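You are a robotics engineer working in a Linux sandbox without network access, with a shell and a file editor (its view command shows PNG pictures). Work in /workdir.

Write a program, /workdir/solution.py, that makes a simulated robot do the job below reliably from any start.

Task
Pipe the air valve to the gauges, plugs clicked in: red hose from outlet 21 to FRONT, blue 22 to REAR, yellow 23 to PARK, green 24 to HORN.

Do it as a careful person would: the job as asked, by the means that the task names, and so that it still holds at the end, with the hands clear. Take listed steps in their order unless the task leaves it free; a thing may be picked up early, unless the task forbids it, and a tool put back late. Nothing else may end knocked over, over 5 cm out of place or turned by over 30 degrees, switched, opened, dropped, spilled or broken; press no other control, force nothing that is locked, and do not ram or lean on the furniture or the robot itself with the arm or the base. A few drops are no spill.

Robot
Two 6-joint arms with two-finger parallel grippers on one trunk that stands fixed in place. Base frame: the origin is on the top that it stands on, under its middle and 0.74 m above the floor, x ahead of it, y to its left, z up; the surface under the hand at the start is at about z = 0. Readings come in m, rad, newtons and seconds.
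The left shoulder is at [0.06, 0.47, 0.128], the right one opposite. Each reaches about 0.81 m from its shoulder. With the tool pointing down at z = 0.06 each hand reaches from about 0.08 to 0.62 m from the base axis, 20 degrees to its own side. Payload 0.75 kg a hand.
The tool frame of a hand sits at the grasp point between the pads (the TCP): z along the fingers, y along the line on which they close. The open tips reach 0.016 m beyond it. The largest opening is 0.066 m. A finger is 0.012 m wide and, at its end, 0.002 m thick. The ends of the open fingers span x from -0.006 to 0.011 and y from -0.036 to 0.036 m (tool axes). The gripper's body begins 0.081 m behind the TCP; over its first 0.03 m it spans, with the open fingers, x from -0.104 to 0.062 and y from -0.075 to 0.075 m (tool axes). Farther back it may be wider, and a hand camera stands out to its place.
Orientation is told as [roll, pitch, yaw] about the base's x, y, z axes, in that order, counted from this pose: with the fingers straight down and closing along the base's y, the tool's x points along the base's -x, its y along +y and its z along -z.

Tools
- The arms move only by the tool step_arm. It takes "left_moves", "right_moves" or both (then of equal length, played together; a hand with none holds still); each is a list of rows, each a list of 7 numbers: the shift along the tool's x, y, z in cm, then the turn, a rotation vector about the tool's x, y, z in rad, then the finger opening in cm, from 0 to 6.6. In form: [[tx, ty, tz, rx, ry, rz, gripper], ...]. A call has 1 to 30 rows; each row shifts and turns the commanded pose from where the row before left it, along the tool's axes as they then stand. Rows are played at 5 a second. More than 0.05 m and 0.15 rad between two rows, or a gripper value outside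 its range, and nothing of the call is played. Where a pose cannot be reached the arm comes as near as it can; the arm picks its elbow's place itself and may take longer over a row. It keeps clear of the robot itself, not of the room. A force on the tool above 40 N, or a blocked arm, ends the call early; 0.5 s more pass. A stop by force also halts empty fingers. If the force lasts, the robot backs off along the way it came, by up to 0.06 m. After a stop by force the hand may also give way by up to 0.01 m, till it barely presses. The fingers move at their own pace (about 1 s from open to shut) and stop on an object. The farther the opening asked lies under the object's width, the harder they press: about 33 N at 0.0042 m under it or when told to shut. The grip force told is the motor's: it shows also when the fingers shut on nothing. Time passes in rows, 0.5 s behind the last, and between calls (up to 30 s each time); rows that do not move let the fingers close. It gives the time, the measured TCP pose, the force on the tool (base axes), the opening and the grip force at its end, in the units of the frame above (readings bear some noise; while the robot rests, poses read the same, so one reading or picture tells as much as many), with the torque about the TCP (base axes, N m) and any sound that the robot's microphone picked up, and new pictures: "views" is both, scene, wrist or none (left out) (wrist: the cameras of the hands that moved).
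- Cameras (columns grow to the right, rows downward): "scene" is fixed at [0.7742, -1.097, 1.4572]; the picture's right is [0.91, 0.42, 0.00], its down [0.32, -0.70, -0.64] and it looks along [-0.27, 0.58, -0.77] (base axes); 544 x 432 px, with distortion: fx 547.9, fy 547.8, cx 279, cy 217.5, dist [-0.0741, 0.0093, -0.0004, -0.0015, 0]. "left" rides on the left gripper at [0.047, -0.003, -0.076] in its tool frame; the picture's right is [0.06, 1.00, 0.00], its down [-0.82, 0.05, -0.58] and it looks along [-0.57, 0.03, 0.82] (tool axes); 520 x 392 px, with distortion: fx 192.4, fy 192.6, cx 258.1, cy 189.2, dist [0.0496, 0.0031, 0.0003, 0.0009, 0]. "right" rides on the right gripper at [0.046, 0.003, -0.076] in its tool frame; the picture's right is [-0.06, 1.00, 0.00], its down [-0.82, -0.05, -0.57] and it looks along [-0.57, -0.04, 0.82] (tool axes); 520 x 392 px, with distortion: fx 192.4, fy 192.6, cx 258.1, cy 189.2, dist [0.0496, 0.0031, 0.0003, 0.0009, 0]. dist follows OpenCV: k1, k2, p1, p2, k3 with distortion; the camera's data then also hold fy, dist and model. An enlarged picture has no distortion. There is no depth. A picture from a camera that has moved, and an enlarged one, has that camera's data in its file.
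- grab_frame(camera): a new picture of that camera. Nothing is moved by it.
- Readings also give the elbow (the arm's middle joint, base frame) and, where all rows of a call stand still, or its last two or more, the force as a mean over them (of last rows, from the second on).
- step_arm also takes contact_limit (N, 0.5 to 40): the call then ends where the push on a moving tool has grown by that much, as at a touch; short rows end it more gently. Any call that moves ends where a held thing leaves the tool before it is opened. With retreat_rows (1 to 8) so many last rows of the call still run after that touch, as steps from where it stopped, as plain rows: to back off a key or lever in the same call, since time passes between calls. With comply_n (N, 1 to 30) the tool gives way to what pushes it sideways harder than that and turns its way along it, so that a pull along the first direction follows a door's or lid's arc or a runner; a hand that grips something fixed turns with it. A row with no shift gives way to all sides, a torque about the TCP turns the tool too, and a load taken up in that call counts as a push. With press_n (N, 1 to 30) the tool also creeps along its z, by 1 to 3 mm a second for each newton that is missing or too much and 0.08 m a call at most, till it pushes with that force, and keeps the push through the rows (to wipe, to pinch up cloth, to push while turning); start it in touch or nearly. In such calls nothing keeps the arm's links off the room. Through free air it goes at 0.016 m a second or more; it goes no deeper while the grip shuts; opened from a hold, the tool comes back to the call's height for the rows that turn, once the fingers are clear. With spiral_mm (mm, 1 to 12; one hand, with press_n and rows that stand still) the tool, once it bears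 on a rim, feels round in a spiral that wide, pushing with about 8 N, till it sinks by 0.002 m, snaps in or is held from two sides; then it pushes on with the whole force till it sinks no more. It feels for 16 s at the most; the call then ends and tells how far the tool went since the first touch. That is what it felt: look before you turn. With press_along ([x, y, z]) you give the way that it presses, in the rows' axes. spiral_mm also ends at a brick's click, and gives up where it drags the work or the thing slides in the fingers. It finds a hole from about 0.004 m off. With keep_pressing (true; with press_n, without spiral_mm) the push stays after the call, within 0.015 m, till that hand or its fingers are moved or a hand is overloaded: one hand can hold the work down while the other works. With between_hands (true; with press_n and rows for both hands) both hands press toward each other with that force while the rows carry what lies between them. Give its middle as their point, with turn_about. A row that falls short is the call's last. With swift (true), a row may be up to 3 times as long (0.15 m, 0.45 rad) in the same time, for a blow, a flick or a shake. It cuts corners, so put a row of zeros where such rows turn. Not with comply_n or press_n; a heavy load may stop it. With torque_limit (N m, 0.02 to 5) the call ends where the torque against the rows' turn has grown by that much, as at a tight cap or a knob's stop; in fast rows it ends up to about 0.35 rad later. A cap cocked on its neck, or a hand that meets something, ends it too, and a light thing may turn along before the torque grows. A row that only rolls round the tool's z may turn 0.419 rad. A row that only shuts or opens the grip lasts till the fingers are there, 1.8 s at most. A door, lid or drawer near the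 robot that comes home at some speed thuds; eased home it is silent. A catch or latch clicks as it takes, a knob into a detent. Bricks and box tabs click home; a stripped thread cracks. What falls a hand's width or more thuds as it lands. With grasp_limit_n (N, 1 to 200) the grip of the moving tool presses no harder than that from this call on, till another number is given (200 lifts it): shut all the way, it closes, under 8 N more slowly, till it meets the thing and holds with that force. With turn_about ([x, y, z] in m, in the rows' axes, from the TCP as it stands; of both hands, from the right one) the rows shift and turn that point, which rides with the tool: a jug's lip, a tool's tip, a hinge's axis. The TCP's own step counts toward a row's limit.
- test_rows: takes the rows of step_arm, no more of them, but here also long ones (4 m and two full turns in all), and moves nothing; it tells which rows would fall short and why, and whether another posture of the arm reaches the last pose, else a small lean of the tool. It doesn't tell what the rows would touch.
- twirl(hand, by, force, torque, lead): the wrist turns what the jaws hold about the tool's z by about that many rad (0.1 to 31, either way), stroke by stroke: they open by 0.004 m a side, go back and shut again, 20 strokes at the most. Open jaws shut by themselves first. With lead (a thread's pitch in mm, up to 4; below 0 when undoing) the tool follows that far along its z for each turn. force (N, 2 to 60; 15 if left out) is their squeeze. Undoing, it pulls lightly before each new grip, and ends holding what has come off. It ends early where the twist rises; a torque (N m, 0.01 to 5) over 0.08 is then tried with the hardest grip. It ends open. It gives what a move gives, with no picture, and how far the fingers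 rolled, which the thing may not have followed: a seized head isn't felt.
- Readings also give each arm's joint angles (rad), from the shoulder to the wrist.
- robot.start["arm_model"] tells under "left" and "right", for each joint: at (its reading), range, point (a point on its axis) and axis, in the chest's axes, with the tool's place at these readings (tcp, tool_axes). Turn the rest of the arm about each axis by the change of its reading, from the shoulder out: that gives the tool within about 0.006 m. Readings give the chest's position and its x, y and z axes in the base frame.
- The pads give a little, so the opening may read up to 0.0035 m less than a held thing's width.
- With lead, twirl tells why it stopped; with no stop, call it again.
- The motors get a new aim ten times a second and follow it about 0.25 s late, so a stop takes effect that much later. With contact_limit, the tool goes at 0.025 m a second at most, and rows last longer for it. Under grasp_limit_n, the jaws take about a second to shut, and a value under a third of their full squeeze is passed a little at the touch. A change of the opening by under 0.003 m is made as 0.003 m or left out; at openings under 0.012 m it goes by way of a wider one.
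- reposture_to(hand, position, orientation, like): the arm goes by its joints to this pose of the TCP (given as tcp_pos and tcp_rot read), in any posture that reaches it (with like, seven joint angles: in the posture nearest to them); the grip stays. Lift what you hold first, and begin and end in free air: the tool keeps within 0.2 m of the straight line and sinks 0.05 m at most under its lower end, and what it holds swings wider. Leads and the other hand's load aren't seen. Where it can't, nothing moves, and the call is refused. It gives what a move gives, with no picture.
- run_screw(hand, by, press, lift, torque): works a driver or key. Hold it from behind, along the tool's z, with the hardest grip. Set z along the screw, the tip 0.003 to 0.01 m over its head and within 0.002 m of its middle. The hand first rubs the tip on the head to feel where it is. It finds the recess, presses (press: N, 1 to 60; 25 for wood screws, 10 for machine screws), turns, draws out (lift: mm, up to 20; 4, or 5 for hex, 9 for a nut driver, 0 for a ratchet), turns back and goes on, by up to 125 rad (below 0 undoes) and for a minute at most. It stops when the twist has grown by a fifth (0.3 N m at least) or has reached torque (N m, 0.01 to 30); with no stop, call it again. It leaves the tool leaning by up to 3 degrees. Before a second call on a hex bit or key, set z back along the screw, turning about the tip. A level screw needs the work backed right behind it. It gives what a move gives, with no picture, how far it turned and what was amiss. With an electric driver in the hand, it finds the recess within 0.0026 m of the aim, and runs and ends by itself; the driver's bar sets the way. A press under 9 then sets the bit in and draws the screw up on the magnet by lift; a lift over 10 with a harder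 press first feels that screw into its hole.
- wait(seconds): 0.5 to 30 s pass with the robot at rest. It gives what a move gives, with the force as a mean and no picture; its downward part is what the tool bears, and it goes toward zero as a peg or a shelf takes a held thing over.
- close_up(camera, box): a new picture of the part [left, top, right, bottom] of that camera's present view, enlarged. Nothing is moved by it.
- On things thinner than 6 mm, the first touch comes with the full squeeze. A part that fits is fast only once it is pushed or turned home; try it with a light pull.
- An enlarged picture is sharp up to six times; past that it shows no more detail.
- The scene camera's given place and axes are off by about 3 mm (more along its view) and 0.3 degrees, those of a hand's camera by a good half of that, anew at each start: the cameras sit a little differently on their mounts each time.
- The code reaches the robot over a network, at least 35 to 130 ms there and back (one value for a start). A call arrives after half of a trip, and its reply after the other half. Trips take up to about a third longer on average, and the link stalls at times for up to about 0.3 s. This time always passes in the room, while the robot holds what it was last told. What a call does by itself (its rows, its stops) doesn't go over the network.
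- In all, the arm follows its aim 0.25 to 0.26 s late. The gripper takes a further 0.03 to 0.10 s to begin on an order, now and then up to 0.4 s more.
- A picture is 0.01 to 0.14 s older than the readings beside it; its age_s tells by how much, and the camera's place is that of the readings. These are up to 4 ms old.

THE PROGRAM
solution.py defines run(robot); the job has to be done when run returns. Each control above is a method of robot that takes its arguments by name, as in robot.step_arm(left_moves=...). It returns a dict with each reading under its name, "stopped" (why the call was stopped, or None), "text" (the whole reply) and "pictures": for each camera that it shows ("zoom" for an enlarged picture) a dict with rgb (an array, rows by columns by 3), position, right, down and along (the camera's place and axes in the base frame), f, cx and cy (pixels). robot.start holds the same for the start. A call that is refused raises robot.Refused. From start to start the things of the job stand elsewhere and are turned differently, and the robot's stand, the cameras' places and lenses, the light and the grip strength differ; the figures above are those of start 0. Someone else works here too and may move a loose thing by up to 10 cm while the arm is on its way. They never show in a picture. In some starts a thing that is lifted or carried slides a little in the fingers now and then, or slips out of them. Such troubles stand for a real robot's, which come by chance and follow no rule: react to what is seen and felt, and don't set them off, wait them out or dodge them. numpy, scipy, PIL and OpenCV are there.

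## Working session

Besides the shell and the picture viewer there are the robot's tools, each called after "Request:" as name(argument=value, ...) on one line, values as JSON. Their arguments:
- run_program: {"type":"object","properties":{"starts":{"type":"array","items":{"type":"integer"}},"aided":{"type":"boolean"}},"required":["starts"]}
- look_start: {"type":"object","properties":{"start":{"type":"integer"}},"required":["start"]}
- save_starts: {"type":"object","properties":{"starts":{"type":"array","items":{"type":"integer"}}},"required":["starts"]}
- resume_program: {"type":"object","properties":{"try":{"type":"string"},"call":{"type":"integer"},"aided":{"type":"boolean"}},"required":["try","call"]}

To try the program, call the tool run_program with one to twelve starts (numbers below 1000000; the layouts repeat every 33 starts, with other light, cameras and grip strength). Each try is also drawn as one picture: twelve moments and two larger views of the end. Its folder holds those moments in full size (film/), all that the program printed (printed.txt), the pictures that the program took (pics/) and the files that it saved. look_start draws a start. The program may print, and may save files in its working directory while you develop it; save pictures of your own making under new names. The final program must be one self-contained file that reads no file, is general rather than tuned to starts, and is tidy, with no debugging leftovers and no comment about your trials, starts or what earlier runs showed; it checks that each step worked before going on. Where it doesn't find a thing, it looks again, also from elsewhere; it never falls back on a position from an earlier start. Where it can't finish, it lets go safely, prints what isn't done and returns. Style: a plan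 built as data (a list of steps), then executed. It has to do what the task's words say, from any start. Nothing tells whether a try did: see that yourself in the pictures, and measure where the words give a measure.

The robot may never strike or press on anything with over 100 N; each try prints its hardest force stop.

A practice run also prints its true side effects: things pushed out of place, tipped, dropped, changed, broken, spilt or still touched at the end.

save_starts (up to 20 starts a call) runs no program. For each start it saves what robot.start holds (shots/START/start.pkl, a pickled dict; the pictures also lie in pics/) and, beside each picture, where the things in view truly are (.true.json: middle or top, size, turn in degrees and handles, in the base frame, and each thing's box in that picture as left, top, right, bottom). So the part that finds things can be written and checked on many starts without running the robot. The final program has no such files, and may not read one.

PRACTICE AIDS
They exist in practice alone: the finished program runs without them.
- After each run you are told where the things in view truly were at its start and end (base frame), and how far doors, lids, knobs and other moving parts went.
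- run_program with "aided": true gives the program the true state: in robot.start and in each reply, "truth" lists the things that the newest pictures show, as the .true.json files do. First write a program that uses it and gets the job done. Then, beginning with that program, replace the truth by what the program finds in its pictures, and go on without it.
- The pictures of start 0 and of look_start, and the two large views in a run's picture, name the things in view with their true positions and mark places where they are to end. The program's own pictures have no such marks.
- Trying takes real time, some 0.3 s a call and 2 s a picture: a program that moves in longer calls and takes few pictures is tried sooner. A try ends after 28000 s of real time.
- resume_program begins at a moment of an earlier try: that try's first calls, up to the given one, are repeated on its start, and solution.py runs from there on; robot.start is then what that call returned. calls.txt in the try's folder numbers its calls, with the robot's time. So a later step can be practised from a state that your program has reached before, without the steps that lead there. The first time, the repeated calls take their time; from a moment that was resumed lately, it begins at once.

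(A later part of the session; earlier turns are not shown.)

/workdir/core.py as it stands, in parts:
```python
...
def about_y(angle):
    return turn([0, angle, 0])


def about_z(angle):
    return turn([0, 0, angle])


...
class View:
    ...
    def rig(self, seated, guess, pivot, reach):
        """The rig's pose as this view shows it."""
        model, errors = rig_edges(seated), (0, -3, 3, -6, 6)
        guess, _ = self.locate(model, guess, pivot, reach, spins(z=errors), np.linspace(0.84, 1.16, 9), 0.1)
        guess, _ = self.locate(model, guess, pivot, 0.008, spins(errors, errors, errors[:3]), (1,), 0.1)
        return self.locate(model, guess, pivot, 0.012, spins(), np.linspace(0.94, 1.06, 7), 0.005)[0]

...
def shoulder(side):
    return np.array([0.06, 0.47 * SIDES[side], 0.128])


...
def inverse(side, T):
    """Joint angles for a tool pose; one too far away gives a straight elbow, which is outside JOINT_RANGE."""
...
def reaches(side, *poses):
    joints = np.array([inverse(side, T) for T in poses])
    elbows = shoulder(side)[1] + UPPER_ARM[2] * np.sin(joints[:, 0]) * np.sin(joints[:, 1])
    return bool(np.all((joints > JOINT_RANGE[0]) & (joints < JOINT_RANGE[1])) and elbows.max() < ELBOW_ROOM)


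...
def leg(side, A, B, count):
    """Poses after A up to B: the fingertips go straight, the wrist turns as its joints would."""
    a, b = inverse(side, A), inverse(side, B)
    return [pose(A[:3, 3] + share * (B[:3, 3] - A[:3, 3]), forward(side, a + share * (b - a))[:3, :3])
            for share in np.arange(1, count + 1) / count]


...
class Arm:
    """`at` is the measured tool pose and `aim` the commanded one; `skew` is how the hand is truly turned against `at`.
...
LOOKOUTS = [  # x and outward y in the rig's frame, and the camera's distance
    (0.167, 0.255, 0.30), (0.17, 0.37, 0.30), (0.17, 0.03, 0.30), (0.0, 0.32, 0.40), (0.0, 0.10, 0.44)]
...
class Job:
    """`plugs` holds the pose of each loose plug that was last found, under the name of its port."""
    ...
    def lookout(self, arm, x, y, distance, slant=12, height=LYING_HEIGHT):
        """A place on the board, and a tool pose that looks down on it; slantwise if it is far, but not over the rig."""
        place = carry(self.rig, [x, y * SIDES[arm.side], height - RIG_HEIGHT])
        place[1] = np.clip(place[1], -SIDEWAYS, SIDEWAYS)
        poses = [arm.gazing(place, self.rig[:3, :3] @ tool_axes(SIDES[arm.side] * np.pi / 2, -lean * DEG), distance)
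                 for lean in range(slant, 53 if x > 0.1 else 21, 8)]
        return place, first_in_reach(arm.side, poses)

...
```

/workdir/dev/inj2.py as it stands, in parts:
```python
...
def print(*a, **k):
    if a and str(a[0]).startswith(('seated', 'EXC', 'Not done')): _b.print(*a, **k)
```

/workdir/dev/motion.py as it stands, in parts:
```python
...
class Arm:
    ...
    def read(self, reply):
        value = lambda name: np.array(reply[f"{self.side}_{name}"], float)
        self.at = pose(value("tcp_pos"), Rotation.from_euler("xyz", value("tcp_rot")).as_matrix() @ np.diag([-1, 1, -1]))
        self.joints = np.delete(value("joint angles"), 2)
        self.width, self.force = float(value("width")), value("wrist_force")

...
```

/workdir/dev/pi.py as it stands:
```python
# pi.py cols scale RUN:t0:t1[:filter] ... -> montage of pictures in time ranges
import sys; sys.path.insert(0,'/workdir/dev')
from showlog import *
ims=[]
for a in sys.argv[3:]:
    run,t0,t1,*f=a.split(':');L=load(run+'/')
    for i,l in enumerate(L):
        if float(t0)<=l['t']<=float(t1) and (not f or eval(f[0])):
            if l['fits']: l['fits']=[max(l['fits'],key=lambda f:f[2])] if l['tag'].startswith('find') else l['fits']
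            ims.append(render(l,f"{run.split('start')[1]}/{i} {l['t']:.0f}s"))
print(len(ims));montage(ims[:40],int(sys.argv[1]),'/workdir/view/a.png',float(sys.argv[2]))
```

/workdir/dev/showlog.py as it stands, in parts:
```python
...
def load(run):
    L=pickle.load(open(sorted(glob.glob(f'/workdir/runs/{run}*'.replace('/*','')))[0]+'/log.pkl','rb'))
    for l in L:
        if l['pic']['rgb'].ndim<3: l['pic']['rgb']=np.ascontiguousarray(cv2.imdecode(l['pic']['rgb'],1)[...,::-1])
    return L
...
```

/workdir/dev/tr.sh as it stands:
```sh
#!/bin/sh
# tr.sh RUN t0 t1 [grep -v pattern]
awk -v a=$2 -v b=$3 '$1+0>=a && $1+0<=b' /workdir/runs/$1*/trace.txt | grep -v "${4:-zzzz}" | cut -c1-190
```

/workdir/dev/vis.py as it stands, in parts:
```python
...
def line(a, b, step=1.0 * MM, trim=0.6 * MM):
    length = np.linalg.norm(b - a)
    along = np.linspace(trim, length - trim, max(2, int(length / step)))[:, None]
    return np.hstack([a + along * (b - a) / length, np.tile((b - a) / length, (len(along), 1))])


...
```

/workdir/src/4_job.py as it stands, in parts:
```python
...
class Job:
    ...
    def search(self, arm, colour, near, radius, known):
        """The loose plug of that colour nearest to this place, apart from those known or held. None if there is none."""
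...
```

```bash
cd /workdir && dev/tr.sh 058_start426 95 135 "pic .* port"; echo ......; dev/tr.sh 058_start422 955 1030 "pic .* port"
```

```text
98   settled [-0.   1.6 -0.4] 0.7
98     pic 29 plug q 0.70 d [-0.6  0.   0.1] rot [ 0.3 -0.2 -0.5]
98     pic 30 plug q 0.66 d [ 0.   0.1 -0.1] rot [0. 0. 0.]
98   held [19.3 -0.6 24.8] 53.3 off [-1.   0.3 -4. ] w 0.0152 TRUE z 0.088 tilt 2
98   sight 0.006 tip [-0.9  1.4  6.4] axis [0.4 0.8] skew [1.1 1.4 2.6]
103   feel 5 0.008 tip [ 1.1  1.2 -3.8] F [ 0.5 -1.8  2.3] w 0.0152 call 60
108   rock 8 4 tip [ 0.4  1.2 -7.5] F [0.4 0.5 7.5] w 0.0152 call 61
108     pic 32 plug q 0.70 d [-0.6 -0.6  0.1] rot [-3.3  0.3  0.5]
108     pic 33 plug q 0.62 d [0. 0. 0.] rot [ 0.2  0.  -0. ]
108   held [18.2 -0.6 26. ] 50.1 off [-1.   0.3 -4.4] w 0.0152 TRUE z 0.075 tilt 3
108 STEP click 21 call 63
108 INJECT weak 21
113   rock 11 3 tip [-0.1 -0.5 -7. ] F [ 0.8  0.  10.2] w 0.0152 call 64
116   feel 0 0.003 tip [ 0.  -0.6 -7. ] F [-0.5 -0.8  0.4] w 0.0152 call 65
117     pic 34 plug q 0.67 d [-1.1 -1.1 -0.7] rot [-2.2 -0.2 -3.1]
117     pic 35 plug q 0.67 d [-0.   0.1  0.2] rot [ 3.5  0.8 -0. ]
117   held [17.4  1.8 22.1] 49.8 off [ 1.4 -2.4 -1.3] w 0.0264 TRUE z 0.075 tilt 1
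122   settled [ 0.6 -0.2  0.5] 0.3
123 TROUBLE the plug slipped out of the right hand
123 STEP retreat  call 70
126   feel -4 0.004 tip [-0.4 -0.5 -6.5] F [ 0.   0.  -3.4] w 0.0152 call 71
128     moved left [ -1.5   3.3 -30. ]
133     moved right [ 0.7 -4.4 -2. ]
133     moved left [-3.7  0.6 -3.7]
135     moved right [-0.4 -0.6 -0.4]
135 STEP catch left call 75
......
958   feel 5 0.008 tip [ 0.6 -0.  -3. ] F [ 1.6 -1.3  0.7] w 0.0152 call 466
962   rock 8 4 tip [ 0.  -0.1 -6.7] F [ 1.3 -1.7  7.5] w 0.0152 call 467
962     pic 198 plug q 0.67 d [-1.5 -0.3  0.2] rot [ 0.3 -0.5  1.7]
962     pic 199 plug q 0.63 d [-0.1 -0.1 -0.1] rot [ 0.2 -0.5  0.3]
962   held [16.9 -0.8 23.4] 48.4 off [-0.8 -1.7 -1.9] w 0.0152 TRUE z 0.076 tilt 1
962 STEP click 24 call 469
968   rock 14 4 tip [-1.9  0.  -8.3] F [0.9 1.6 9. ] w 0.0152 call 470
972   rock 17 3 tip [ -1.5   0.2 -10.5] F [ 0.3  1.7 12.1] w 0.0152 call 471
976   !! call 472  ['heard: snap']
976   rock 20 2.5 tip [ -1.8   0.1 -13.6] F [ 2.6  4.4 14.6] w 0.015 call 472
979   feel -4 0.003 tip [ -1.6   0.  -13.4] F [-1.  -0.7 -5.5] w 0.015 call 473
979 STEP let_go 24 call 473
980     moved right [0.  0.1 0. ]
987     moved right [-1.9  0.8 -1.8]
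987 STEP click HORN call 476
987 INJECT weak HORN
992   rock 11 3 tip [ 0.7  0.3 -8.5] F [ 0.4 -2.1 10.3] w 0.0152 call 477
995   feel 0 0.003 tip [ 0.8  0.3 -8.5] F [0.9 1.3 0.3] w 0.0152 call 478
996     pic 200 plug q 0.68 d [-0.4  0.2  1.1] rot [-1.1  2.5  2. ]
996     pic 201 plug q 0.66 d [-0.2 -0.1 -0.2] rot [ 0.8 -1.6 -0. ]
996   held [16.8 -1.2 23. ] 47.4 off [-1.1 -2.4 -1.7] w 0.0262 TRUE z 0.075 tilt 0
1001   settled [-0.3 -1.  -0.1] 0.2
1002 TROUBLE the plug slipped out of the left hand
1002 STEP retreat  call 483
1004   !! call 484 stopped in row 3 (left hand): the held thing left the tool; the commanded pose is now the measured one []
1004 TROUBLE a move was stopped: stopped in row 3 (left hand): the held thing left the tool; the commanded pose is now the measured one
1004 STEP retreat  call 484
1007     moved left [-1.9  5.  -0.6]
1010     moved right [-1.6  0.6  0.2]
1012     moved left [-0.8  0.2 -0.1]
1012 STEP lay_down  call 489
1014     moved right [-0.5  2.5  0.4]
1014     moved left [-4.9 -1.7  0.5]
1015     moved right [-0.6  2.5  0.3]
1015     moved left [-4.6 -1.2  0.3]
1015 STEP pick_up green ['HORN'] call 491
1015 STEP find green ['HORN'] call 491
1016     moved right [-0.6  2.4  0.2]
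1016     moved left [-4.5 -1.2  0.4]
1017     moved right [-0.7  2.4  0.1]
1017     moved left [-4.3 -1.2  0.5]
1018     moved right [ 1.8  2.3 -4.9]
1018     moved left [-4.1 -1.1  0.7]
1020     moved right [-4.  -1.   0.1]
1020     moved left [ 1.  -0.2 -3.4]
1020     pic 206 plug q 0.75 d [ -7.9 -19.7 -12.6] rot [  2.9 176.5   0.5]
1020     pic 206 plug q 0.75 d [0.1 0.2 0.1] rot [-0.1  0.  -0. ]
1020     pic 206 plug q 0.60 d [0.3 1.  0.2] rot [ 7.4 -4.6 -0.5]
1025     moved right [-3.  -0.3  0.8]
1025     moved left [-4.7  2.3  0.2]
1025   found {'HORN': (array([ 31.4, 142. ,  -5.1]), array([ 0.1,  0. , -1. ]))}
1025 TROUBLE a green plug is out of reach
1025 STEP retreat  call 501
1027     moved right [-2.1  0.7  0.2]
1029     moved left [-1.3 -0.7  0.4]
1029 STEP lay_down  call 505
1030     moved right [-2.7 -0.6  0.4]
1030     moved left [-4.5  1.6  0.8]
```

```bash
cd /workdir && python - <<'EOF'
import glob,re
for d in sorted(glob.glob('runs/057*')+glob.glob('runs/058*')+['runs/045_start100','runs/045_start110']):
    L=open(d+'/trace.txt').read().split('\n')
    for i,l in enumerate(L):
        m=re.search(r'held \[(.*?)\] (\S+) off \[(.*?)\] w (0\.02\d+)',l)
        if m:
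            prev=[k for k in L[max(0,i-14):i] if ' held ' in k]
            nxt=[k for k in L[i+1:i+4] if re.search('FERRULE|BODY|TROUBLE',k)]
            st=[k for k in L[i+1:i+3] if 'settled' in k]
            port=[k.split()[3] for k in L[:i] if 'STEP click' in k][-1]
            print(d[5:],l.split()[0],port,'ang',m[2],'off',m[3],'|',st[0].split('settled')[1] if st else '', '|',' '.join(nxt[0].split()[1:5]) if nxt else '')
EOF
python dev/pi.py 4 0.55 "058_start422:985:1002" "058_start426:108:123"
```

```text
045_start100 161 21 ang 51.1 off -1.8 -3.5  8.7 |  [-0.7 -0.5 -0.1] 0.2 | FERRULE w 0.0083
045_start100 704 24 ang 70.1 off -0.2  3.1  2.9 |  [-0.9 -0.2  0.2] 0.2 | FERRULE w 0.008
045_start110 273 21 ang 53.0 off -2.4 -5.4  1.6 |  [-1.   0.3  0.4] 0.4 | FERRULE w 0.0081
057_start405 197 21 ang 60.0 off  1.1  0.6 -4.1 |  [ 0.6 -0.7 -1.1] 0.1 | FERRULE w 0.0133
057_start405 532 REAR ang 59.7 off -2.4 -3.8 -1.7 |  [ 0.7  0.4 -0.7] 0.3 | FERRULE w 0.008
057_start416 127 21 ang 47.7 off -0.7  0.1 -2.6 |  [-0.3  0.1  1.4] 0.1 | FERRULE w 0.008
057_start416 521 REAR ang 50.3 off  0.3 -3.  -4.8 |  [ 0.3 -0.6  1. ] 0.4 | FERRULE w 0.008
058_start405 120 21 ang 60.4 off  0.7  0.7 -4.3 |  [ 1.   0.1 -0.8] 0.2 | FERRULE w 0.0133
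058_start405 136 21 ang 57.4 off   1.5   3.8 -13.6 |  [-0.5 -0.1  0.7] 0.2 | BODY w 0.0137
058_start405 360 REAR ang 52.0 off -2.9 -4.1 -0.7 |  [-0.6  0.6  0.5] 0.5 | TROUBLE the plug slipped
058_start405 495 REAR ang 49.9 off  -4.3 -10.8  -3.1 |  [-0.1 -0.3  0.3] 0.3 | FERRULE w 0.008
058_start405 511 REAR ang 55.0 off  -1.4  -1.4 -17.1 |  [0.6 1.  0.3] 0.2 | BODY w 0.0133
058_start405 565 REAR ang 46.9 off -2.6  1.6 -1.2 |  [ 0.3  1.  -1.1] 0.6 | TROUBLE the plug slipped
058_start405 819 REAR ang 58.9 off  -1.8 -10.9  -2.3 |  [ 1.2  0.6 -0.5] 0.4 | FERRULE w 0.0084
058_start405 842 REAR ang 53.9 off  -1.6  -0.3 -16.6 |  [ 0.5 -1.   0.1] 0.4 | BODY w 0.0133
058_start405 1199 PARK ang 48.4 off  -2.8 -10.1  -1.5 |  [-0.3  0.4 -1.1] 0.4 | FERRULE w 0.008
058_start405 1221 PARK ang 53.8 off  -1.8  -4.2 -16.2 |  [ 0.1 -0.2  0.5] 0.3 | BODY w 0.0133
058_start405 1416 HORN ang 51.7 off -2.7 -3.3 -1.7 |  [0.4 0.5 0.7] 0.3 | TROUBLE the plug slipped
058_start416 123 21 ang 45.5 off -0.  -0.6 -1.2 |  [0.6 0.5 0.2] 0.4 | FERRULE w 0.008
058_start416 139 21 ang 47.4 off   0.7  -1.  -18.  |  [ 0.  -0.4 -0.2] 0.3 | BODY w 0.0152
058_start416 401 REAR ang 53.2 off  0.2 -1.9 -3.2 |  [ 1.3 -0.4  0. ] 0.2 | FERRULE w 0.008
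058_start416 417 REAR ang 51.8 off  -1.   -4.  -17.8 |  [-0.4 -0.2  0.3] 0.2 | BODY w 0.0152
058_start416 461 REAR ang 50.9 off -0.6 -3.8 -3.4 |  [-0.4 -0.5  0.9] 0.2 | FERRULE w 0.008
058_start416 476 REAR ang 53.4 off  -0.2  -2.5 -18.  |  [0.7 0.1 0.2] 0.3 | BODY w 0.0152
058_start416 530 REAR ang 51.8 off  0.2 -1.5 -1.2 |  [-0.6  0.8 -0.2] 0.4 | FERRULE w 0.008
058_start416 545 REAR ang 52.9 off  -1.1  -1.5 -17.5 |  [ 0.7 -0.1 -0.5] 0.1 | BODY w 0.0148
058_start416 815 PARK ang 59.8 off -0.3  0.7 -1.1 |  [-0.  -1.2  0.7] 0.1 | FERRULE w 0.008
058_start416 834 PARK ang 56.9 off  -2.7  -0.2 -17.1 |  [ 0.2 -0.6 -0.6] 0.2 | BODY w 0.0144
058_start416 1036 HORN ang 52.0 off  0.3 -1.5 -5.2 |  [ 0.6  0.4 -0.3] 0.4 | FERRULE w 0.008
058_start416 1051 HORN ang 52.0 off  -0.4   1.  -18.2 |  [-0.6  0.6 -0.1] 0.3 | BODY w 0.0152
058_start416 1097 HORN ang 53.6 off  0.3 -1.8 -0.3 |  [-0.9  0.7  0. ] 0.4 | TROUBLE the plug slipped
058_start422 132 21 ang 54.7 off -1.7 -0.5 -2.9 |  [-0.5  0.4  0.7] 0.5 | FERRULE w 0.008
058_start422 147 21 ang 52.4 off  -0.3  -0.4 -17.7 |  [ 0.8 -0.4  0.3] 0.1 | BODY w 0.0155
058_start422 382 REAR ang 45.0 off -0.8 -3.8 -1.  |  [-0.1 -0.5  0.4] 0.2 | FERRULE w 0.008
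058_start422 397 REAR ang 49.5 off  -0.6  -1.5 -19.2 |  [-0.5  0.   0.5] 0.2 | BODY w 0.0147
058_start422 441 REAR ang 39.4 off -0.8 -2.3 -3.7 |  [0.1 0.4 0.3] 0.1 | FERRULE w 0.008
058_start422 456 REAR ang 52.3 off  -0.6   1.1 -18.1 |  [ 0.1  0.3 -0.3] 0.2 | BODY w 0.0135
058_start422 500 REAR ang 39.8 off -1.  -2.  -2.2 |  [-0.1 -0.1  0.6] 0.3 | FERRULE w 0.008
058_start422 516 REAR ang 52.9 off  -1.8   0.6 -18.  |  [ 0.5  0.2 -0.8] 0.2 | BODY w 0.0135
058_start422 783 PARK ang 48.1 off -0.9 -2.4 -3.6 |  [ 0.2 -0.2  1. ] 0.2 | FERRULE w 0.0083
058_start422 798 PARK ang 52.4 off  -0.5   0.1 -18.4 |  [-1.   0.  -0.7] 0.3 | BODY w 0.0155
058_start422 996 HORN ang 47.4 off -1.1 -2.4 -1.7 |  [-0.3 -1.  -0.1] 0.2 | TROUBLE the plug slipped
058_start426 117 21 ang 49.8 off  1.4 -2.4 -1.3 |  [ 0.6 -0.2  0.5] 0.3 | TROUBLE the plug slipped
4
```

View /workdir/view/a.png

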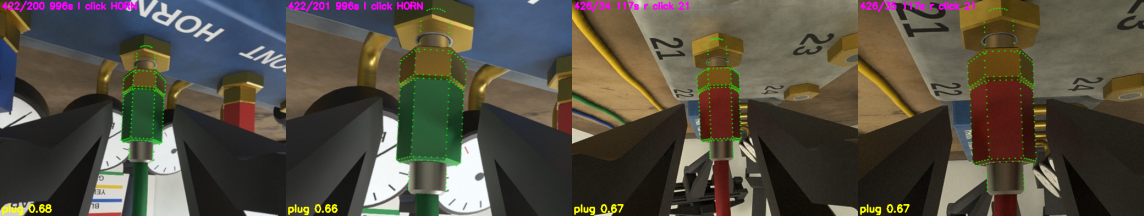

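```bash
cd /workdir && dev/tr.sh 058_start426 128 660 "pic .* \(plug\|port\|rig\) q" | grep -v "settled" | awk '!/moved/ || /[ \[-][0-9][0-9]\./' | head -70; python dev/pi.py 5 0.5 "058_start426:135:260" 
```

```text
128     moved left [ -1.5   3.3 -30. ]
135 STEP catch left call 75
241     moved right [ -0.7   0.6 -10.2]
396     moved right [  0.8  -0.1 -10.5]
403     moved left [ 0.2 -4.5 10.9]
405     moved left [ 1.3 -4.  20.6]
408 STEP pick_up red ['21', 'FRONT'] call 147
408 STEP find red ['21', 'FRONT'] call 147
480     moved left [-1.6 -2.3 11.4]
480   found {'FRONT': (array([140.2, 410.4, -49.4]), array([-0.5,  0.8, -0.3]))}
480 STEP take red FRONT call 177
482     moved left [-1.1 -8.  10.6]
484     moved left [ 0.8 -4.  10.6]
498     moved left [-1.7  4.  10.8]
499   held [17.4 -0.7 24.9] 51.2 off [-0.8  0.5 -3. ] w 0.0152 TRUE z 0.01 tilt 81
499   gripped left z 0.0144 F [-10.6   2.6  22.9]
499 STEP catch left call 188
567 STEP take red 21 call 210
585     moved right [  4.2  -2.3 -13.9]
607   held [26.  -0.  14.3] 55.7 off [ -0.5 -10.8  -3.3] w 0.0132 TRUE z 0.046 tilt 28
607   gripped right z 0.0599 F [-1.1 -0.1 -0.8]
612 STEP bring  call 229
617 STEP enter 21 call 230
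617   held [26.  -0.  14.4] 56.0 off [ -0.5 -10.6  -3.4] w 0.0132 TRUE z 0.146 tilt 5
618     pic 93 rig evidence -89 d [ 21.5 -20.7  13.8] rot [ -4.8   1.4 -14.2]
618   sight 21 FAILED
622     pic 94 rig evidence -97 d [ 27.5 -26.3  19.2] rot [ -5.2   1.3 -13. ]
622   sight 21 FAILED
626     pic 95 rig evidence 2 d [30.3 -2.9 32.2] rot [-12.2   9.8 -11.7]
626   sight 21 FAILED
630     pic 96 rig evidence -91 d [-12.5 -44.1  28.6] rot [-6.4 10.4  8.2]
630   sight 21 FAILED
630 TROUBLE port 21 is not seen
630 STEP retreat  call 240
637 STEP lay_down  call 241
645     moved right [ 0.6  5.7 17.7]
650     moved left [ 1.9 -4.5 33.6]
651   !! call 247 stopped in row 1 (left hand): the force on the tool passed its limit at 48 N (the readings are from after the stop); the commanded pose is now the mea []
651 TROUBLE a move was stopped: stopped in row 1 (left hand): the force on the tool passed its limit at 48 N (the readings are from after the stop); the commanded pose is now the measured on
651 STEP retreat  call 247
654     moved right [ -1.6   0.1 -14.2]
656     moved left [ -0.9   0.5 -10.4]
656 STEP lay_down  call 251
659 STEP lay_down  call 253
5
```

View /workdir/runs/058_start426/film.png

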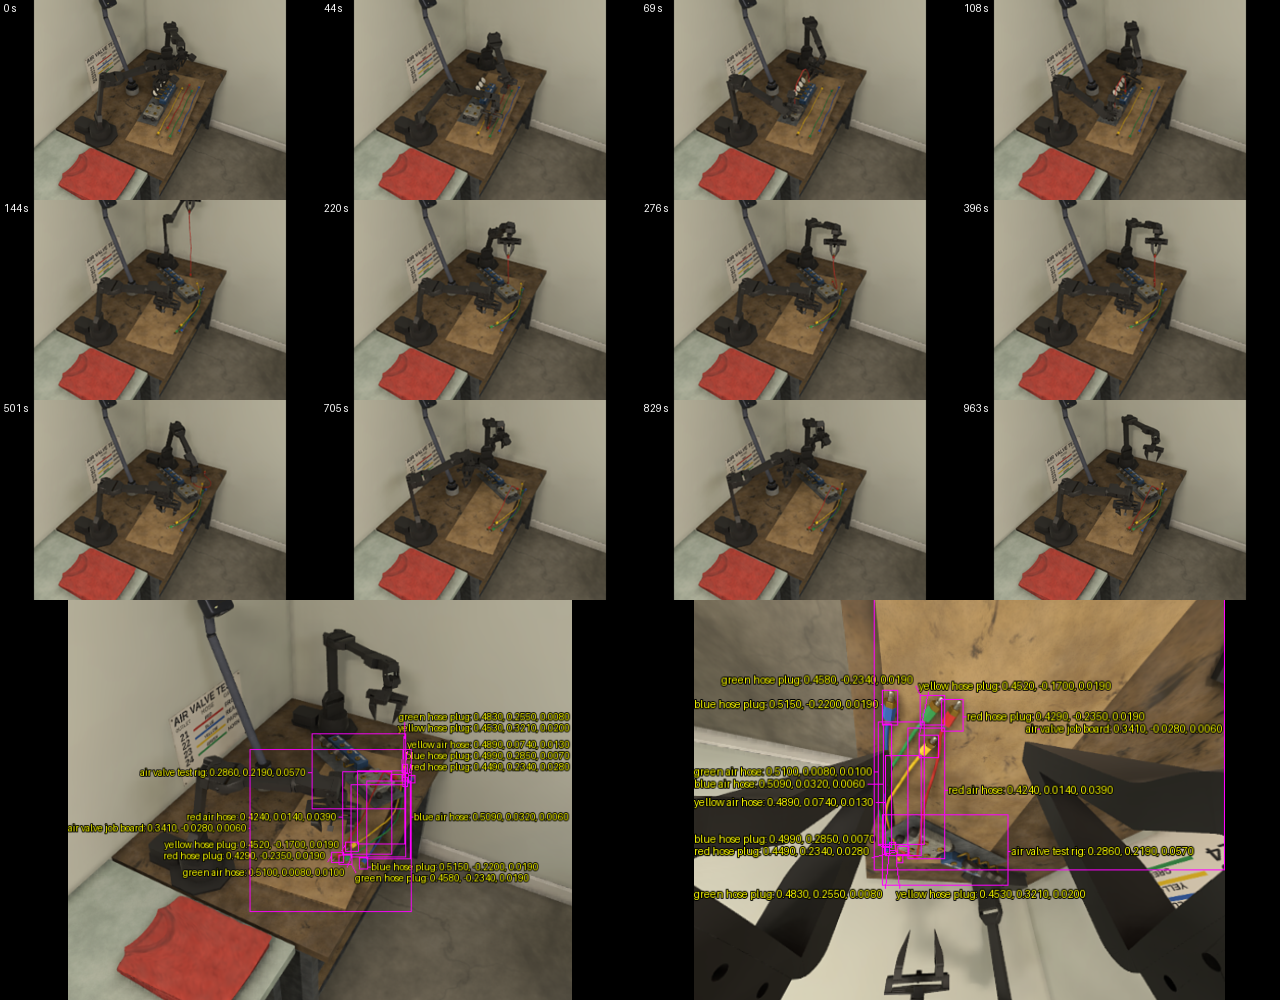

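```bash
cd /workdir && dev/tr.sh 058_start405 1428 1452 "pic " | cut -c1-260; grep -h "leant" runs/058_start405/trace.txt | cut -c130-330 | head -3; cat dev/elbow.py; sed -n 1,3p runs/058_start405/calls.txt | cut -c1-200
```

```text
1429     moved right [-0.8  2.2 -1.8]
1431     moved left [-0.7  0.2  0.1]
1431 STEP lay_down  call 675
1434     moved right [-1.4  3.3 -3.3]
1434     moved left [-3.3 -3.1 -4.9]
1434     moved right [-1.3  3.2 -3.3]
1434     moved left [-3.  -2.6 -4.8]
1434 STEP pick_up green ['HORN'] call 677
1434 STEP find green ['HORN'] call 677
1435     moved right [-1.3  3.2 -3.2]
1435     moved left [-2.9 -2.6 -4.6]
1436     moved right [-1.3  3.2 -3.2]
1436     moved left [-2.7 -2.3 -4.4]
1438     moved right [ 0.5  0.5 -4.9]
1438     moved left [-2.6 -2.3 -4. ]
1439     moved right [-0.  -0.8 -2.7]
1439     moved left [ 1.2 -2.7  0. ]
1442     moved right [-0.3 -2.8 -3.2]
1442     moved left [-5.8  2.4 -0.8]
1444     moved right [ 3.2  2.2 -3.5]
1444     moved left [-0.6  2.3 -0.2]
1446     moved right [ 2.2 -1.6 -2.9]
1446     moved left [ 1.1 -4.4 -0.8]
1449   !! call 692 stopped in row 8 (left hand): the arm was blocked (upper arm on something outside); the commanded pose is now the measured one ['the left upper arm leant on something, up 
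1449 TROUBLE a move was stopped: stopped in row 8 (left hand): the arm was blocked (upper arm on something outside); the commanded pose is now the measured one
1449 STEP retreat  call 692
1450   !! call 693  ['hardest press of base, trunk or arm so far: 36 N']
1451   !! call 694  ['hardest press of base, trunk or arm so far: 36 N']
1451     moved right [-0.3 -0.6 -0.1]
1452   !! call 695  ['hardest press of base, trunk or arm so far: 36 N']
the measured one ['the left upper arm leant on something, up to 38 N', 'hardest press of base, trunk or arm so far: 36 N']
the measured one ['the left upper arm leant on something, up to 38 N', 'hardest press of base, trunk or arm so far: 37 N']
the measured one ['the left upper arm leant on something, up to 28 N', 'hardest press of base, trunk or arm so far: 37 N']
import pickle, numpy as np, glob, sys
exec(open('/workdir/core.py').read())
np.set_printoptions(precision=3, suppress=True, linewidth=200)
def corner(side,T):
    q=inverse(side,T); return shoulder(side)+about_z(q[0])@about_y(q[1])@[0,0,0.3]
for f in sorted(glob.glob('/workdir/runs/'+sys.argv[1]+'*/state.pkl')):
    st=pickle.load(open(f,'rb')); ks=sorted(x for x in st if x!='pictures')
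    out=[]
    for side in SIDES:
        L=[(corner(side,st[k]['arms'][side]['aim']),st[k]['step'],k) for k in ks if st[k]['arms'][side]['aim'] is not None]
        L=[l for l in L if l[1].split()[0] not in ('retreat','lay_down')]
        c,s,k=max(L,key=lambda t:t[0][1]*SIDES[side]); c2,s2,_=min(L,key=lambda t:t[0][0])
        out.append(f'{side[0]} y {c[1]:.3f} [{s[:12]} {k}/{ks[-1]}] x {c2[0]:.3f} [{s2[:10]}]')
    print(f[14:26],*out, 'rig y', st[ks[-1]]['rig'][1,3].round(2))
1 1.4 s step_arm
2 1.5 s close_up
3 2.0 s close_up
```

```bash
cd /workdir && cat > dev/look_elbow.py <<'EOF'
import pickle, numpy as np, glob, sys, json
exec(open('/workdir/core.py').read())
np.set_printoptions(precision=3, suppress=True, linewidth=220)
def corner(side,T):
    q=inverse(side,T); return shoulder(side)+about_z(q[0])@about_y(q[1])@[0,0,0.3]
class R: pass
for f in sorted(glob.glob('/workdir/runs/'+sys.argv[1]+'*/state.pkl')):
    st=pickle.load(open(f,'rb')); k=max(x for x in st if x!='pictures'); rig=st[k]['rig']
    job=Job.__new__(Job); job.rig=rig
    out=[]
    for side in ('left','right'):
        arm=Arm.__new__(Arm); arm.side=side; arm.mount=st[k]['arms'][side]['mount']
        home=job.home(arm)
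        for i,l in enumerate(LOOKOUTS):
            T=job.lookout(arm,*l)[1]; path=leg(side,home,T,10)
            C=np.array([corner(side,P) for P in path])
            out.append(f"{side[0]}{i}{'' if reaches(side,T) else '!'} {np.abs(C[:,1]).max():.2f}/{C[:,0].min():.2f}")
    print(f[14:26], rig[:2,3].round(2), *out, sep='  ')
EOF
python dev/look_elbow.py 056; python dev/look_elbow.py 049
```

```text
056_start405  [ 0.21 -0.05]  l0 0.47/0.06  l1 0.48/0.01  l2 0.47/0.07  l3 0.56/-0.08  l4 0.49/0.04  r0 0.47/0.05  r1 0.47/0.04  r2 0.47/0.06  r3 0.49/-0.10  r4 0.53/0.00
056_start407  [ 0.23 -0.01]  l0 0.47/0.06  l1 0.47/0.04  l2 0.47/0.07  l3 0.51/-0.10  l4 0.50/0.03  r0 0.47/0.06  r1 0.47/0.04  r2 0.47/0.07  r3 0.50/-0.09  r4 0.50/0.03
056_start411  [ 0.25 -0.08]  l0 0.46/0.08  l1 0.48/0.03  l2 0.45/0.09  l3 0.56/-0.05  l4 0.47/0.06  r0 0.46/0.09  r1 0.47/0.09  r2 0.46/0.10  r3 0.47/-0.05  r4 0.51/0.01
056_start413  [ 0.23 -0.04]  l0 0.47/0.06  l1 0.48/0.02  l2 0.46/0.07  l3 0.54/-0.09  l4 0.49/0.04  r0 0.47/0.07  r1 0.47/0.07  r2 0.46/0.08  r3 0.48/-0.08  r4 0.51/0.02
056_start414  [0.25 0.05]  l0 0.47/0.08  l1 0.47/0.07  l2 0.46/0.08  l3 0.48/-0.07  l4 0.51/0.02  r0 0.46/0.08  r1 0.47/0.05  r2 0.45/0.09  r3 0.53/-0.07  r4 0.47/0.06
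056_start416  [0.25 0.05]  l0 0.47/0.05  l1 0.47/0.05  l2 0.47/0.06  l3 0.48/-0.09  l4 0.52/0.01  r0 0.45/0.11  r1 0.47/0.08  r2 0.44/0.11  r3 0.52/-0.05  r4 0.46/0.07
056_start418  [ 0.23 -0.04]  l0 0.47/0.05  l1 0.48/0.01  l2 0.47/0.06  l3 0.55/-0.09  l4 0.49/0.04  r0 0.46/0.08  r1 0.47/0.07  r2 0.46/0.09  r3 0.48/-0.07  r4 0.51/0.02
056_start421  [ 0.26 -0.02]  l0 0.47/0.07  l1 0.47/0.03  l2 0.46/0.08  l3 0.52/-0.09  l4 0.49/0.04  r0 0.45/0.11  r1 0.47/0.10  r2 0.45/0.11  r3 0.48/-0.05  r4 0.48/0.05
056_start422  [0.27 0.01]  l0 0.46/0.08  l1 0.47/0.06  l2 0.46/0.09  l3 0.49/-0.08  l4 0.49/0.04  r0 0.45/0.11  r1 0.47/0.10  r2 0.44/0.12  r3 0.49/-0.05  r4 0.47/0.06
056_start424  [ 0.26 -0.04]  l0 0.44/0.13  l1 0.46/0.11  l2 0.43/0.13  l3 0.50/-0.04  l4 0.45/0.08  r0 0.47/0.05  r1 0.47/0.04  r2 0.47/0.06  r3 0.48/-0.10  r4 0.51/0.01
056_start425  [ 0.27 -0.02]  l0 0.45/0.10  l1 0.47/0.08  l2 0.45/0.11  l3 0.50/-0.06  l4 0.47/0.06  r0 0.46/0.10  r1 0.47/0.09  r2 0.45/0.11  r3 0.48/-0.06  r4 0.48/0.04
056_start426  [ 0.25 -0.04]  l0 0.48/0.04  l1 0.49/-0.01  l2 0.47/0.05  l3 0.52/-0.15  l4 0.50/0.03  r0 0.45/0.12  r1 0.47/0.12  r2 0.45/0.13  r3 0.48/-0.03  r4 0.49/0.04
049_start330  [ 0.26 -0.01]  l0 0.47/0.06  l1 0.47/0.03  l2 0.46/0.07  l3 0.51/-0.09  l4 0.49/0.04  r0 0.45/0.11  r1 0.47/0.10  r2 0.45/0.11  r3 0.49/-0.05  r4 0.48/0.05
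049_start331  [0.24 0.06]  l0 0.47/0.07  l1 0.47/0.06  l2 0.47/0.07  l3 0.48/-0.08  l4 0.52/0.01  r0 0.46/0.08  r1 0.47/0.04  r2 0.45/0.09  r3 0.54/-0.07  r4 0.47/0.06
049_start332  [ 0.25 -0.09]  l0 0.45/0.10  l1 0.47/0.06  l2 0.44/0.11  l3 0.54/-0.04  l4 0.45/0.08  r0 0.47/0.08  r1 0.47/0.08  r2 0.46/0.08  r3 0.47/-0.05  r4 0.51/0.00
049_start335  [ 0.27 -0.04]  l0 0.45/0.11  l1 0.47/0.08  l2 0.44/0.12  l3 0.51/-0.05  l4 0.46/0.07  r0 0.46/0.09  r1 0.47/0.08  r2 0.46/0.09  r3 0.48/-0.07  r4 0.50/0.03
049_start337  [ 0.26 -0.03]  l0 0.46/0.08  l1 0.47/0.05  l2 0.45/0.09  l3 0.52/-0.07  l4 0.47/0.06  r0 0.46/0.11  r1 0.47/0.10  r2 0.45/0.11  r3 0.48/-0.05  r4 0.49/0.04
049_start338  [ 0.23 -0.07]  l0 0.46/0.07  l1 0.48/0.03  l2 0.46/0.08  l3 0.55/-0.06  l4 0.47/0.06  r0 0.47/0.05  r1 0.47/0.05  r2 0.47/0.06  r3 0.48/-0.09  r4 0.53/-0.00
049_start340  [0.23 0.16]  l0 0.47/0.05  l1 0.47/0.05  l2 0.47/0.05  l3 0.47/-0.05  l4 0.52/-0.05  r0 0.41/0.13  r1 0.46/0.08  r2 0.41/0.13  r3 0.54/0.00  r4 0.44/0.08
049_start343  [0.24 0.16]  l0 0.47/0.10  l1 0.48/0.10  l2 0.47/0.09  l3 0.47/-0.01  l4 0.50/-0.03  r0 0.43/0.10  r1 0.48/0.04  r2 0.43/0.10  r3 0.56/0.01  r4 0.45/0.07
049_start344  [0.23 0.13]  l0 0.47/0.06  l1 0.47/0.06  l2 0.47/0.06  l3 0.47/-0.05  l4 0.53/-0.03  r0 0.44/0.10  r1 0.48/0.05  r2 0.43/0.11  r3 0.56/-0.02  r4 0.44/0.09
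049_start349  [ 0.28 -0.04]  l0 0.45/0.12  l1 0.47/0.09  l2 0.44/0.12  l3 0.51/-0.05  l4 0.45/0.08  r0 0.46/0.11  r1 0.47/0.11  r2 0.45/0.12  r3 0.48/-0.04  r4 0.48/0.04
049_start354  [0.26 0.13]  l0 0.47/0.09  l1 0.48/0.09  l2 0.47/0.09  l3 0.47/-0.03  l4 0.51/-0.02  r0 0.42/0.13  r1 0.46/0.08  r2 0.42/0.13  r3 0.53/-0.01  r4 0.46/0.07
049_start357  [0.27 0.08]  l0 0.47/0.05  l1 0.47/0.05  l2 0.47/0.06  l3 0.47/-0.09  l4 0.52/-0.00  r0 0.41/0.17  r1 0.45/0.14  r2 0.41/0.17  r3 0.50/0.00  r4 0.41/0.12
```

```bash
cd /workdir && python dev/elbow.py 056; python dev/elbow.py 048; python dev/elbow.py 055;  grep -l "leant" runs/0[45]*/trace.txt; python - <<'EOF'
import pickle, numpy as np
exec(open('/workdir/core.py').read())
np.set_printoptions(precision=3, suppress=True, linewidth=220)
def corner(side,T):
    q=inverse(side,T); return shoulder(side)+about_z(q[0])@about_y(q[1])@[0,0,0.3]
import glob,re
for d in ['058_start405']+[x.split('/')[-1] for x in sorted(glob.glob('/workdir/runs/049_*'))]:
    st=pickle.load(open(f'/workdir/runs/{d}/state.pkl','rb'))
    for l in open(f'/workdir/runs/{d}/trace.txt'):
        m=re.search(r'!! call (\d+) .*leant',l)
        if m:
            k=int(m[1]); kk=min((x for x in st if x!='pictures' and x>=k),default=None)
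            if kk is None: continue
            k2=min((x for x in st if x!='pictures' and x>k),default=kk)
            print(d,k,[corner('left',st[j]['arms']['left']['aim']) for j in (kk,k2)], st[kk]['step'], 'blocked' in l)
EOF
```

```text
056_start405 r y -0.578 [inspect  326/329] x -0.041 [enter 23] l y 0.520 [inspect  329/329] x -0.008 [enter 22] rig y -0.05
056_start407 r y -0.549 [inspect  454/457] x -0.021 [enter 23] l y 0.520 [inspect  457/457] x -0.009 [enter REAR] rig y -0.01
056_start411 r y -0.626 [bring  255/303] x -0.022 [inspect ] l y 0.520 [inspect  303/303] x 0.011 [enter 22] rig y -0.08
056_start413 r y -0.572 [bring  278/326] x -0.013 [enter 23] l y 0.520 [inspect  326/326] x -0.012 [enter 22] rig y -0.04
056_start414 r y -0.520 [inspect  340/340] x 0.012 [enter 23] l y 0.536 [inspect  337/340] x 0.012 [bring ] rig y 0.05
056_start416 r y -0.520 [inspect  324/324] x 0.031 [enter 23] l y 0.545 [inspect  321/324] x -0.013 [enter REAR] rig y 0.05
056_start418 r y -0.569 [bring  279/331] x -0.006 [enter 23] l y 0.520 [inspect  331/331] x -0.017 [enter 22] rig y -0.04
056_start421 r y -0.552 [bring  260/308] x 0.015 [inspect ] l y 0.520 [inspect  308/308] x -0.004 [enter REAR] rig y -0.02
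056_start422 r y -0.520 [inspect  302/302] x 0.025 [enter 23] l y 0.520 [inspect  302/302] x 0.006 [enter 22] rig y 0.01
056_start424 r y -0.555 [inspect  304/307] x -0.035 [enter 23] l y 0.520 [inspect  307/307] x 0.048 [inspect ] rig y -0.04
056_start425 r y -0.541 [bring  326/377] x 0.014 [enter 23] l y 0.520 [inspect  377/377] x 0.030 [enter 22] rig y -0.02
056_start426 r y -0.598 [bring  261/310] x 0.003 [inspect ] l y 0.522 [enter 22 110/310] x -0.029 [enter 22] rig y -0.04
048_start127 r y -0.556 [inspect  300/303] x -0.036 [enter 23] l y 0.471 [enter REAR 126/303] x 0.058 [enter REAR] rig y -0.04
048_start128 r y -0.543 [bring  358/405] x -0.057 [find yello] l y 0.506 [find yellow  200/405] x -0.065 [find yello] rig y -0.02
048_start129 r y -0.604 [bring  318/366] x 0.005 [inspect ] l y 0.524 [enter 22 170/366] x -0.033 [enter REAR] rig y -0.04
048_start130 r y -0.520 [inspect  295/298] x 0.002 [enter 23] l y 0.526 [inspect  295/298] x 0.001 [enter 22] rig y 0.02
048_start131 r y -0.570 [bring  302/351] x -0.000 [inspect ] l y 0.476 [enter REAR 130/351] x 0.045 [enter REAR] rig y -0.05
048_start155 r y -0.530 [inspect  298/301] x 0.009 [enter 23] l y 0.518 [inspect  298/301] x -0.002 [enter REAR] rig y 0.01
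048_start201 r y -0.504 [inspect  371/374] x 0.018 [enter 23] l y 0.539 [inspect  371/374] x 0.000 [bring ] rig y 0.04
048_start202 r y -0.646 [bring  443/490] x -0.025 [inspect ] l y 0.509 [enter 22 110/490] x 0.009 [enter REAR] rig y -0.09
048_start204 r y -0.533 [inspect  300/303] x -0.002 [enter 23] l y 0.515 [inspect  300/303] x -0.003 [enter 22] rig y 0.0
048_start210 r y -0.530 [inspect  328/331] x -0.001 [enter 23] l y 0.516 [inspect  328/331] x 0.007 [enter REAR] rig y 0.01
048_start214 r y -0.599 [bring  280/329] x -0.019 [enter 23] l y 0.480 [enter 22 107/329] x 0.041 [enter 22] rig y -0.07
048_start219 r y -0.561 [inspect  300/303] x -0.019 [enter 23] l y 0.498 [enter 22 108/303] x -0.004 [enter 22] rig y -0.04
055_start102 r y -0.522 [bring  491/654] x -0.020 [bring ] l y 0.478 [bring  304/654] x 0.006 [enter 22] rig y 0.04
055_start332 r y -0.476 [catch right 70/759] x -0.033 [bring ] l y 0.471 [find red ['2 647/759] x 0.001 [catch left] rig y -0.09
055_start337 r y -0.565 [bring  293/722] x -0.051 [find yello] l y 0.519 [find yellow  705/722] x -0.073 [find yello] rig y -0.03
055_start338 r y -0.584 [enter 22 406/669] x -0.093 [survey ] l y 0.500 [enter 22 397/669] x -0.005 [catch left] rig y -0.17
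055_start340 r y -0.535 [find blue [' 421/669] x -0.029 [catch righ] l y 0.522 [find blue [' 433/669] x -0.051 [find blue ] rig y 0.16
055_start349 r y -0.536 [bring  328/641] x -0.005 [bring ] l y 0.477 [enter REAR 349/641] x 0.042 [enter REAR] rig y -0.04
runs/042_start4/trace.txt
runs/049_start330/trace.txt
runs/049_start332/trace.txt
runs/049_start335/trace.txt
runs/049_start338/trace.txt
runs/049_start340/trace.txt
runs/049_start343/trace.txt
runs/058_start405/trace.txt
058_start405 692 [array([-0.059,  0.538,  0.395]), array([-0.059,  0.538,  0.395])] retreat  True
058_start405 713 [array([-0.059,  0.538,  0.395]), array([-0.059,  0.538,  0.395])] retreat  True
058_start405 734 [array([-0.06 ,  0.538,  0.394]), array([-0.06 ,  0.538,  0.394])] retreat  True
058_start405 755 [array([-0.061,  0.538,  0.394]), array([-0.061,  0.538,  0.394])] retreat  True
058_start405 776 [array([-0.058,  0.539,  0.395]), array([-0.058,  0.539,  0.395])] retreat  True
058_start405 797 [array([-0.07 ,  0.544,  0.388]), array([0.075, 0.461, 0.428])] find green ['HORN'] False
058_start405 799 [array([0.075, 0.461, 0.428]), array([0.065, 0.461, 0.428])] find green ['HORN'] False
049_start330 297 [array([0.005, 0.62 , 0.382]), array([0.005, 0.62 , 0.382])] retreat  True
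049_start330 298 [array([0.005, 0.62 , 0.382]), array([0.005, 0.62 , 0.382])] retreat  False
049_start332 311 [array([0.006, 0.623, 0.38 ]), array([0.006, 0.623, 0.38 ])] retreat  True
049_start335 377 [array([0.006, 0.62 , 0.382]), array([0.006, 0.62 , 0.382])] retreat  True
049_start338 336 [array([0.004, 0.621, 0.381]), array([0.004, 0.621, 0.381])] inspect  False
049_start340 394 [array([-0.02 ,  0.612,  0.38 ]), array([-0.02 ,  0.612,  0.38 ])] retreat  True
049_start340 404 [array([0.004, 0.621, 0.381]), array([0.004, 0.621, 0.381])] inspect  False
049_start343 355 [array([0.004, 0.621, 0.381]), array([0.004, 0.621, 0.381])] inspect  False
```

```bash
cd /workdir && ls shots/9 shots/9/pics; python - <<'EOF'
import pickle,cv2,numpy as np
T=[]
for n in (9,20):
    s=pickle.load(open(f'/workdir/shots/{n}/start.pkl','rb')); p=s['pictures']['scene']
    im=cv2.resize(p['rgb'][...,::-1].copy(),None,fx=2,fy=2,interpolation=cv2.INTER_CUBIC)
    R=np.array([p['right'],p['down'],p['along']]); 
    def px(x):
        c=R@(np.array(x)-p['position']); u=c[:2]/c[2]; r2=u@u; u=u*(1-0.074*r2); return tuple(int(2*v) for v in (u*p['f']+[p['cx'],p['cy']]))
    for a,b,c in (((-0.06,0.54,0),(-0.06,0.54,0.395),(0,0,255)),((0.005,0.62,0),(0.005,0.62,0.38),(0,255,0)),((-0.26,0.65,0),(0.6,0.65,0),(255,0,0)),((-0.26,0.65,0),(-0.26,-0.6,0),(255,0,0)),((-0.26,0.65,0),(-0.26,0.65,0.6),(255,0,0))):
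        cv2.line(im,px(a),px(b),c,1)
    T.append(im[:560,200:950])
cv2.imwrite('view/a.png',np.hstack(T))
EOF
```

```text
shots/9:
pics
start.pkl

shots/9/pics:
000_left.json
000_left.png
000_left.true.json
000_right.json
000_right.png
000_right.true.json
000_scene.json
000_scene.png
000_scene.true.json
```

View /workdir/view/a.png

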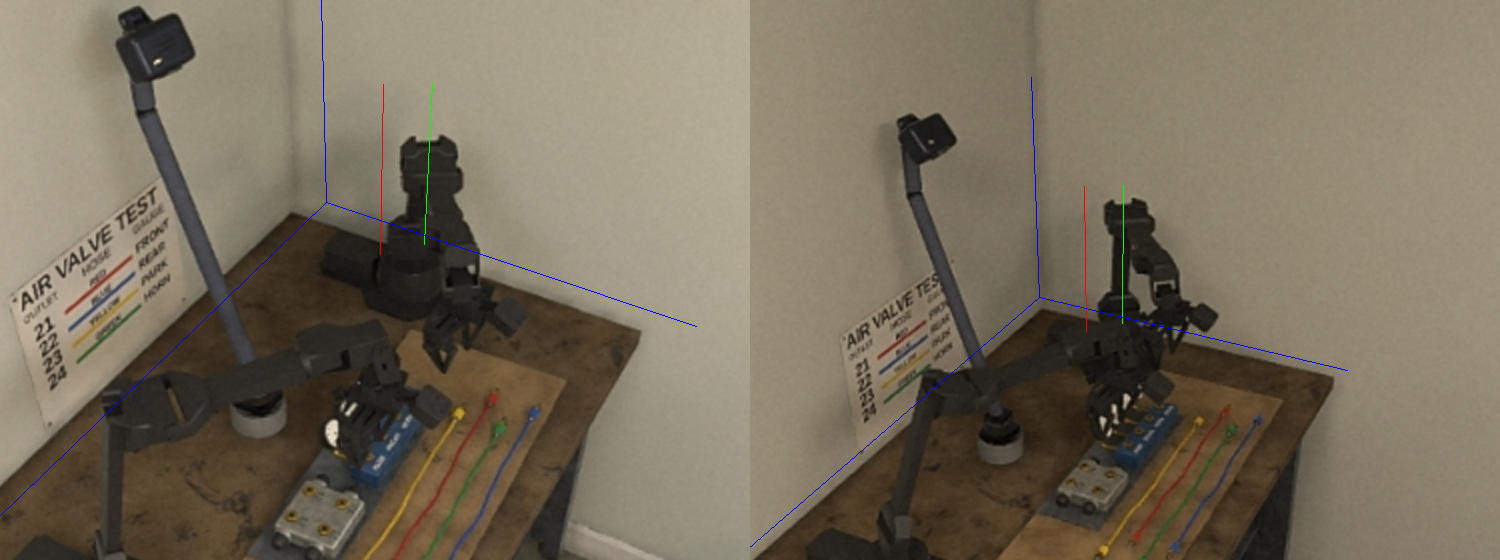

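```bash
cd /workdir && cat > dev/wall.py <<'EOF'
import pickle,cv2,numpy as np
T=[]; res={}
for n in range(33):
    s=pickle.load(open(f'/workdir/shots/{n}/start.pkl','rb')); p=s['pictures']['scene']
    R=np.array([p['right'],p['down'],p['along']]); d=p.get('dist',[-0.074,0,0,0,0])
    X,Y=np.meshgrid(np.arange(-0.4,0.7,0.002),np.arange(0.8,0.35,-0.002))
    c=(np.dstack([X,Y,0*X])-p['position'])@R.T; u=c[...,:2]/c[...,2:]; r2=(u**2).sum(2,keepdims=True); u=u*(1+d[0]*r2+d[1]*r2**2)*p['f']+[p['cx'],p['cy']]
    im=cv2.remap(p['rgb'][...,::-1].copy(),u.astype(np.float32),None,cv2.INTER_LINEAR)
    g=cv2.GaussianBlur(np.log(im.astype(np.float32).mean(2)+10),(0,0),1.5); gy=-np.gradient(g,axis=0)
    best=(0,)
    xs=np.r_[np.arange(-0.2,-0.1,0.004),np.arange(0.25,0.5,0.004)]; ix=((xs+0.4)/0.002).astype(int)
    for y0 in np.arange(0.52,0.72,0.002):
        for sl in np.arange(-0.15,0.15,0.005):
            iy=np.clip(((0.8-(y0+sl*xs))/0.002).astype(int),0,len(g)-1); sc=np.clip(gy[iy,ix],0,0.08).mean()
            if sc>best[0]: best=(sc,y0,sl)
    res[n]=best[1:]; print(n,f'y(0)={best[1]:.3f} slope {np.degrees(best[2]):.1f}', end=' | ')
    cv2.line(im,(0,int((0.8-(best[1]-0.4*best[2]))/0.002)),(549,int((0.8-(best[1]+0.7*best[2]))/0.002)),(0,255,0),1)
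    im=cv2.resize(im,None,fx=0.45,fy=0.45); cv2.putText(im,str(n),(2,12),0,0.45,(255,0,255),1); T.append(im)
T+= [0*T[0]]*3
cv2.imwrite('/workdir/view/a.png',np.vstack([np.hstack(T[i:i+6]) for i in range(0,36,6)]))
pickle.dump(res,open('/tmp/wall.pkl','wb'))
EOF
python dev/wall.py
```

```text
0 y(0)=0.638 slope 0.0 | 1 y(0)=0.644 slope -0.9 | 2 y(0)=0.670 slope 7.7 | 3 y(0)=0.638 slope 0.0 | 4 y(0)=0.520 slope -8.3 | 5 y(0)=0.524 slope -1.1 | 6 y(0)=0.636 slope 0.0 | 7 y(0)=0.630 slope 0.3 | 8 y(0)=0.632 slope 0.0 | 9 y(0)=0.580 slope 0.0 | 10 y(0)=0.650 slope -0.6 | 11 y(0)=0.574 slope -0.6 | 12 y(0)=0.626 slope 0.3 | 13 y(0)=0.626 slope -0.9 | 14 y(0)=0.628 slope 0.6 | 15 y(0)=0.656 slope 7.4 | 16 y(0)=0.664 slope 0.0 | 17 y(0)=0.638 slope -0.3 | 18 y(0)=0.660 slope 3.4 | 19 y(0)=0.610 slope 0.0 | 20 y(0)=0.602 slope 0.6 | 21 y(0)=0.624 slope 0.9 | 22 y(0)=0.626 slope -0.6 | 23 y(0)=0.656 slope -0.6 | 24 y(0)=0.628 slope 0.0 | 25 y(0)=0.622 slope 0.0 | 26 y(0)=0.592 slope 8.3 | 27 y(0)=0.648 slope 0.0 | 28 y(0)=0.618 slope -0.3 | 29 y(0)=0.618 slope 0.0 | 30 y(0)=0.628 slope 0.6 | 31 y(0)=0.592 slope 8.3 | 32 y(0)=0.642 slope -0.9 | 
```

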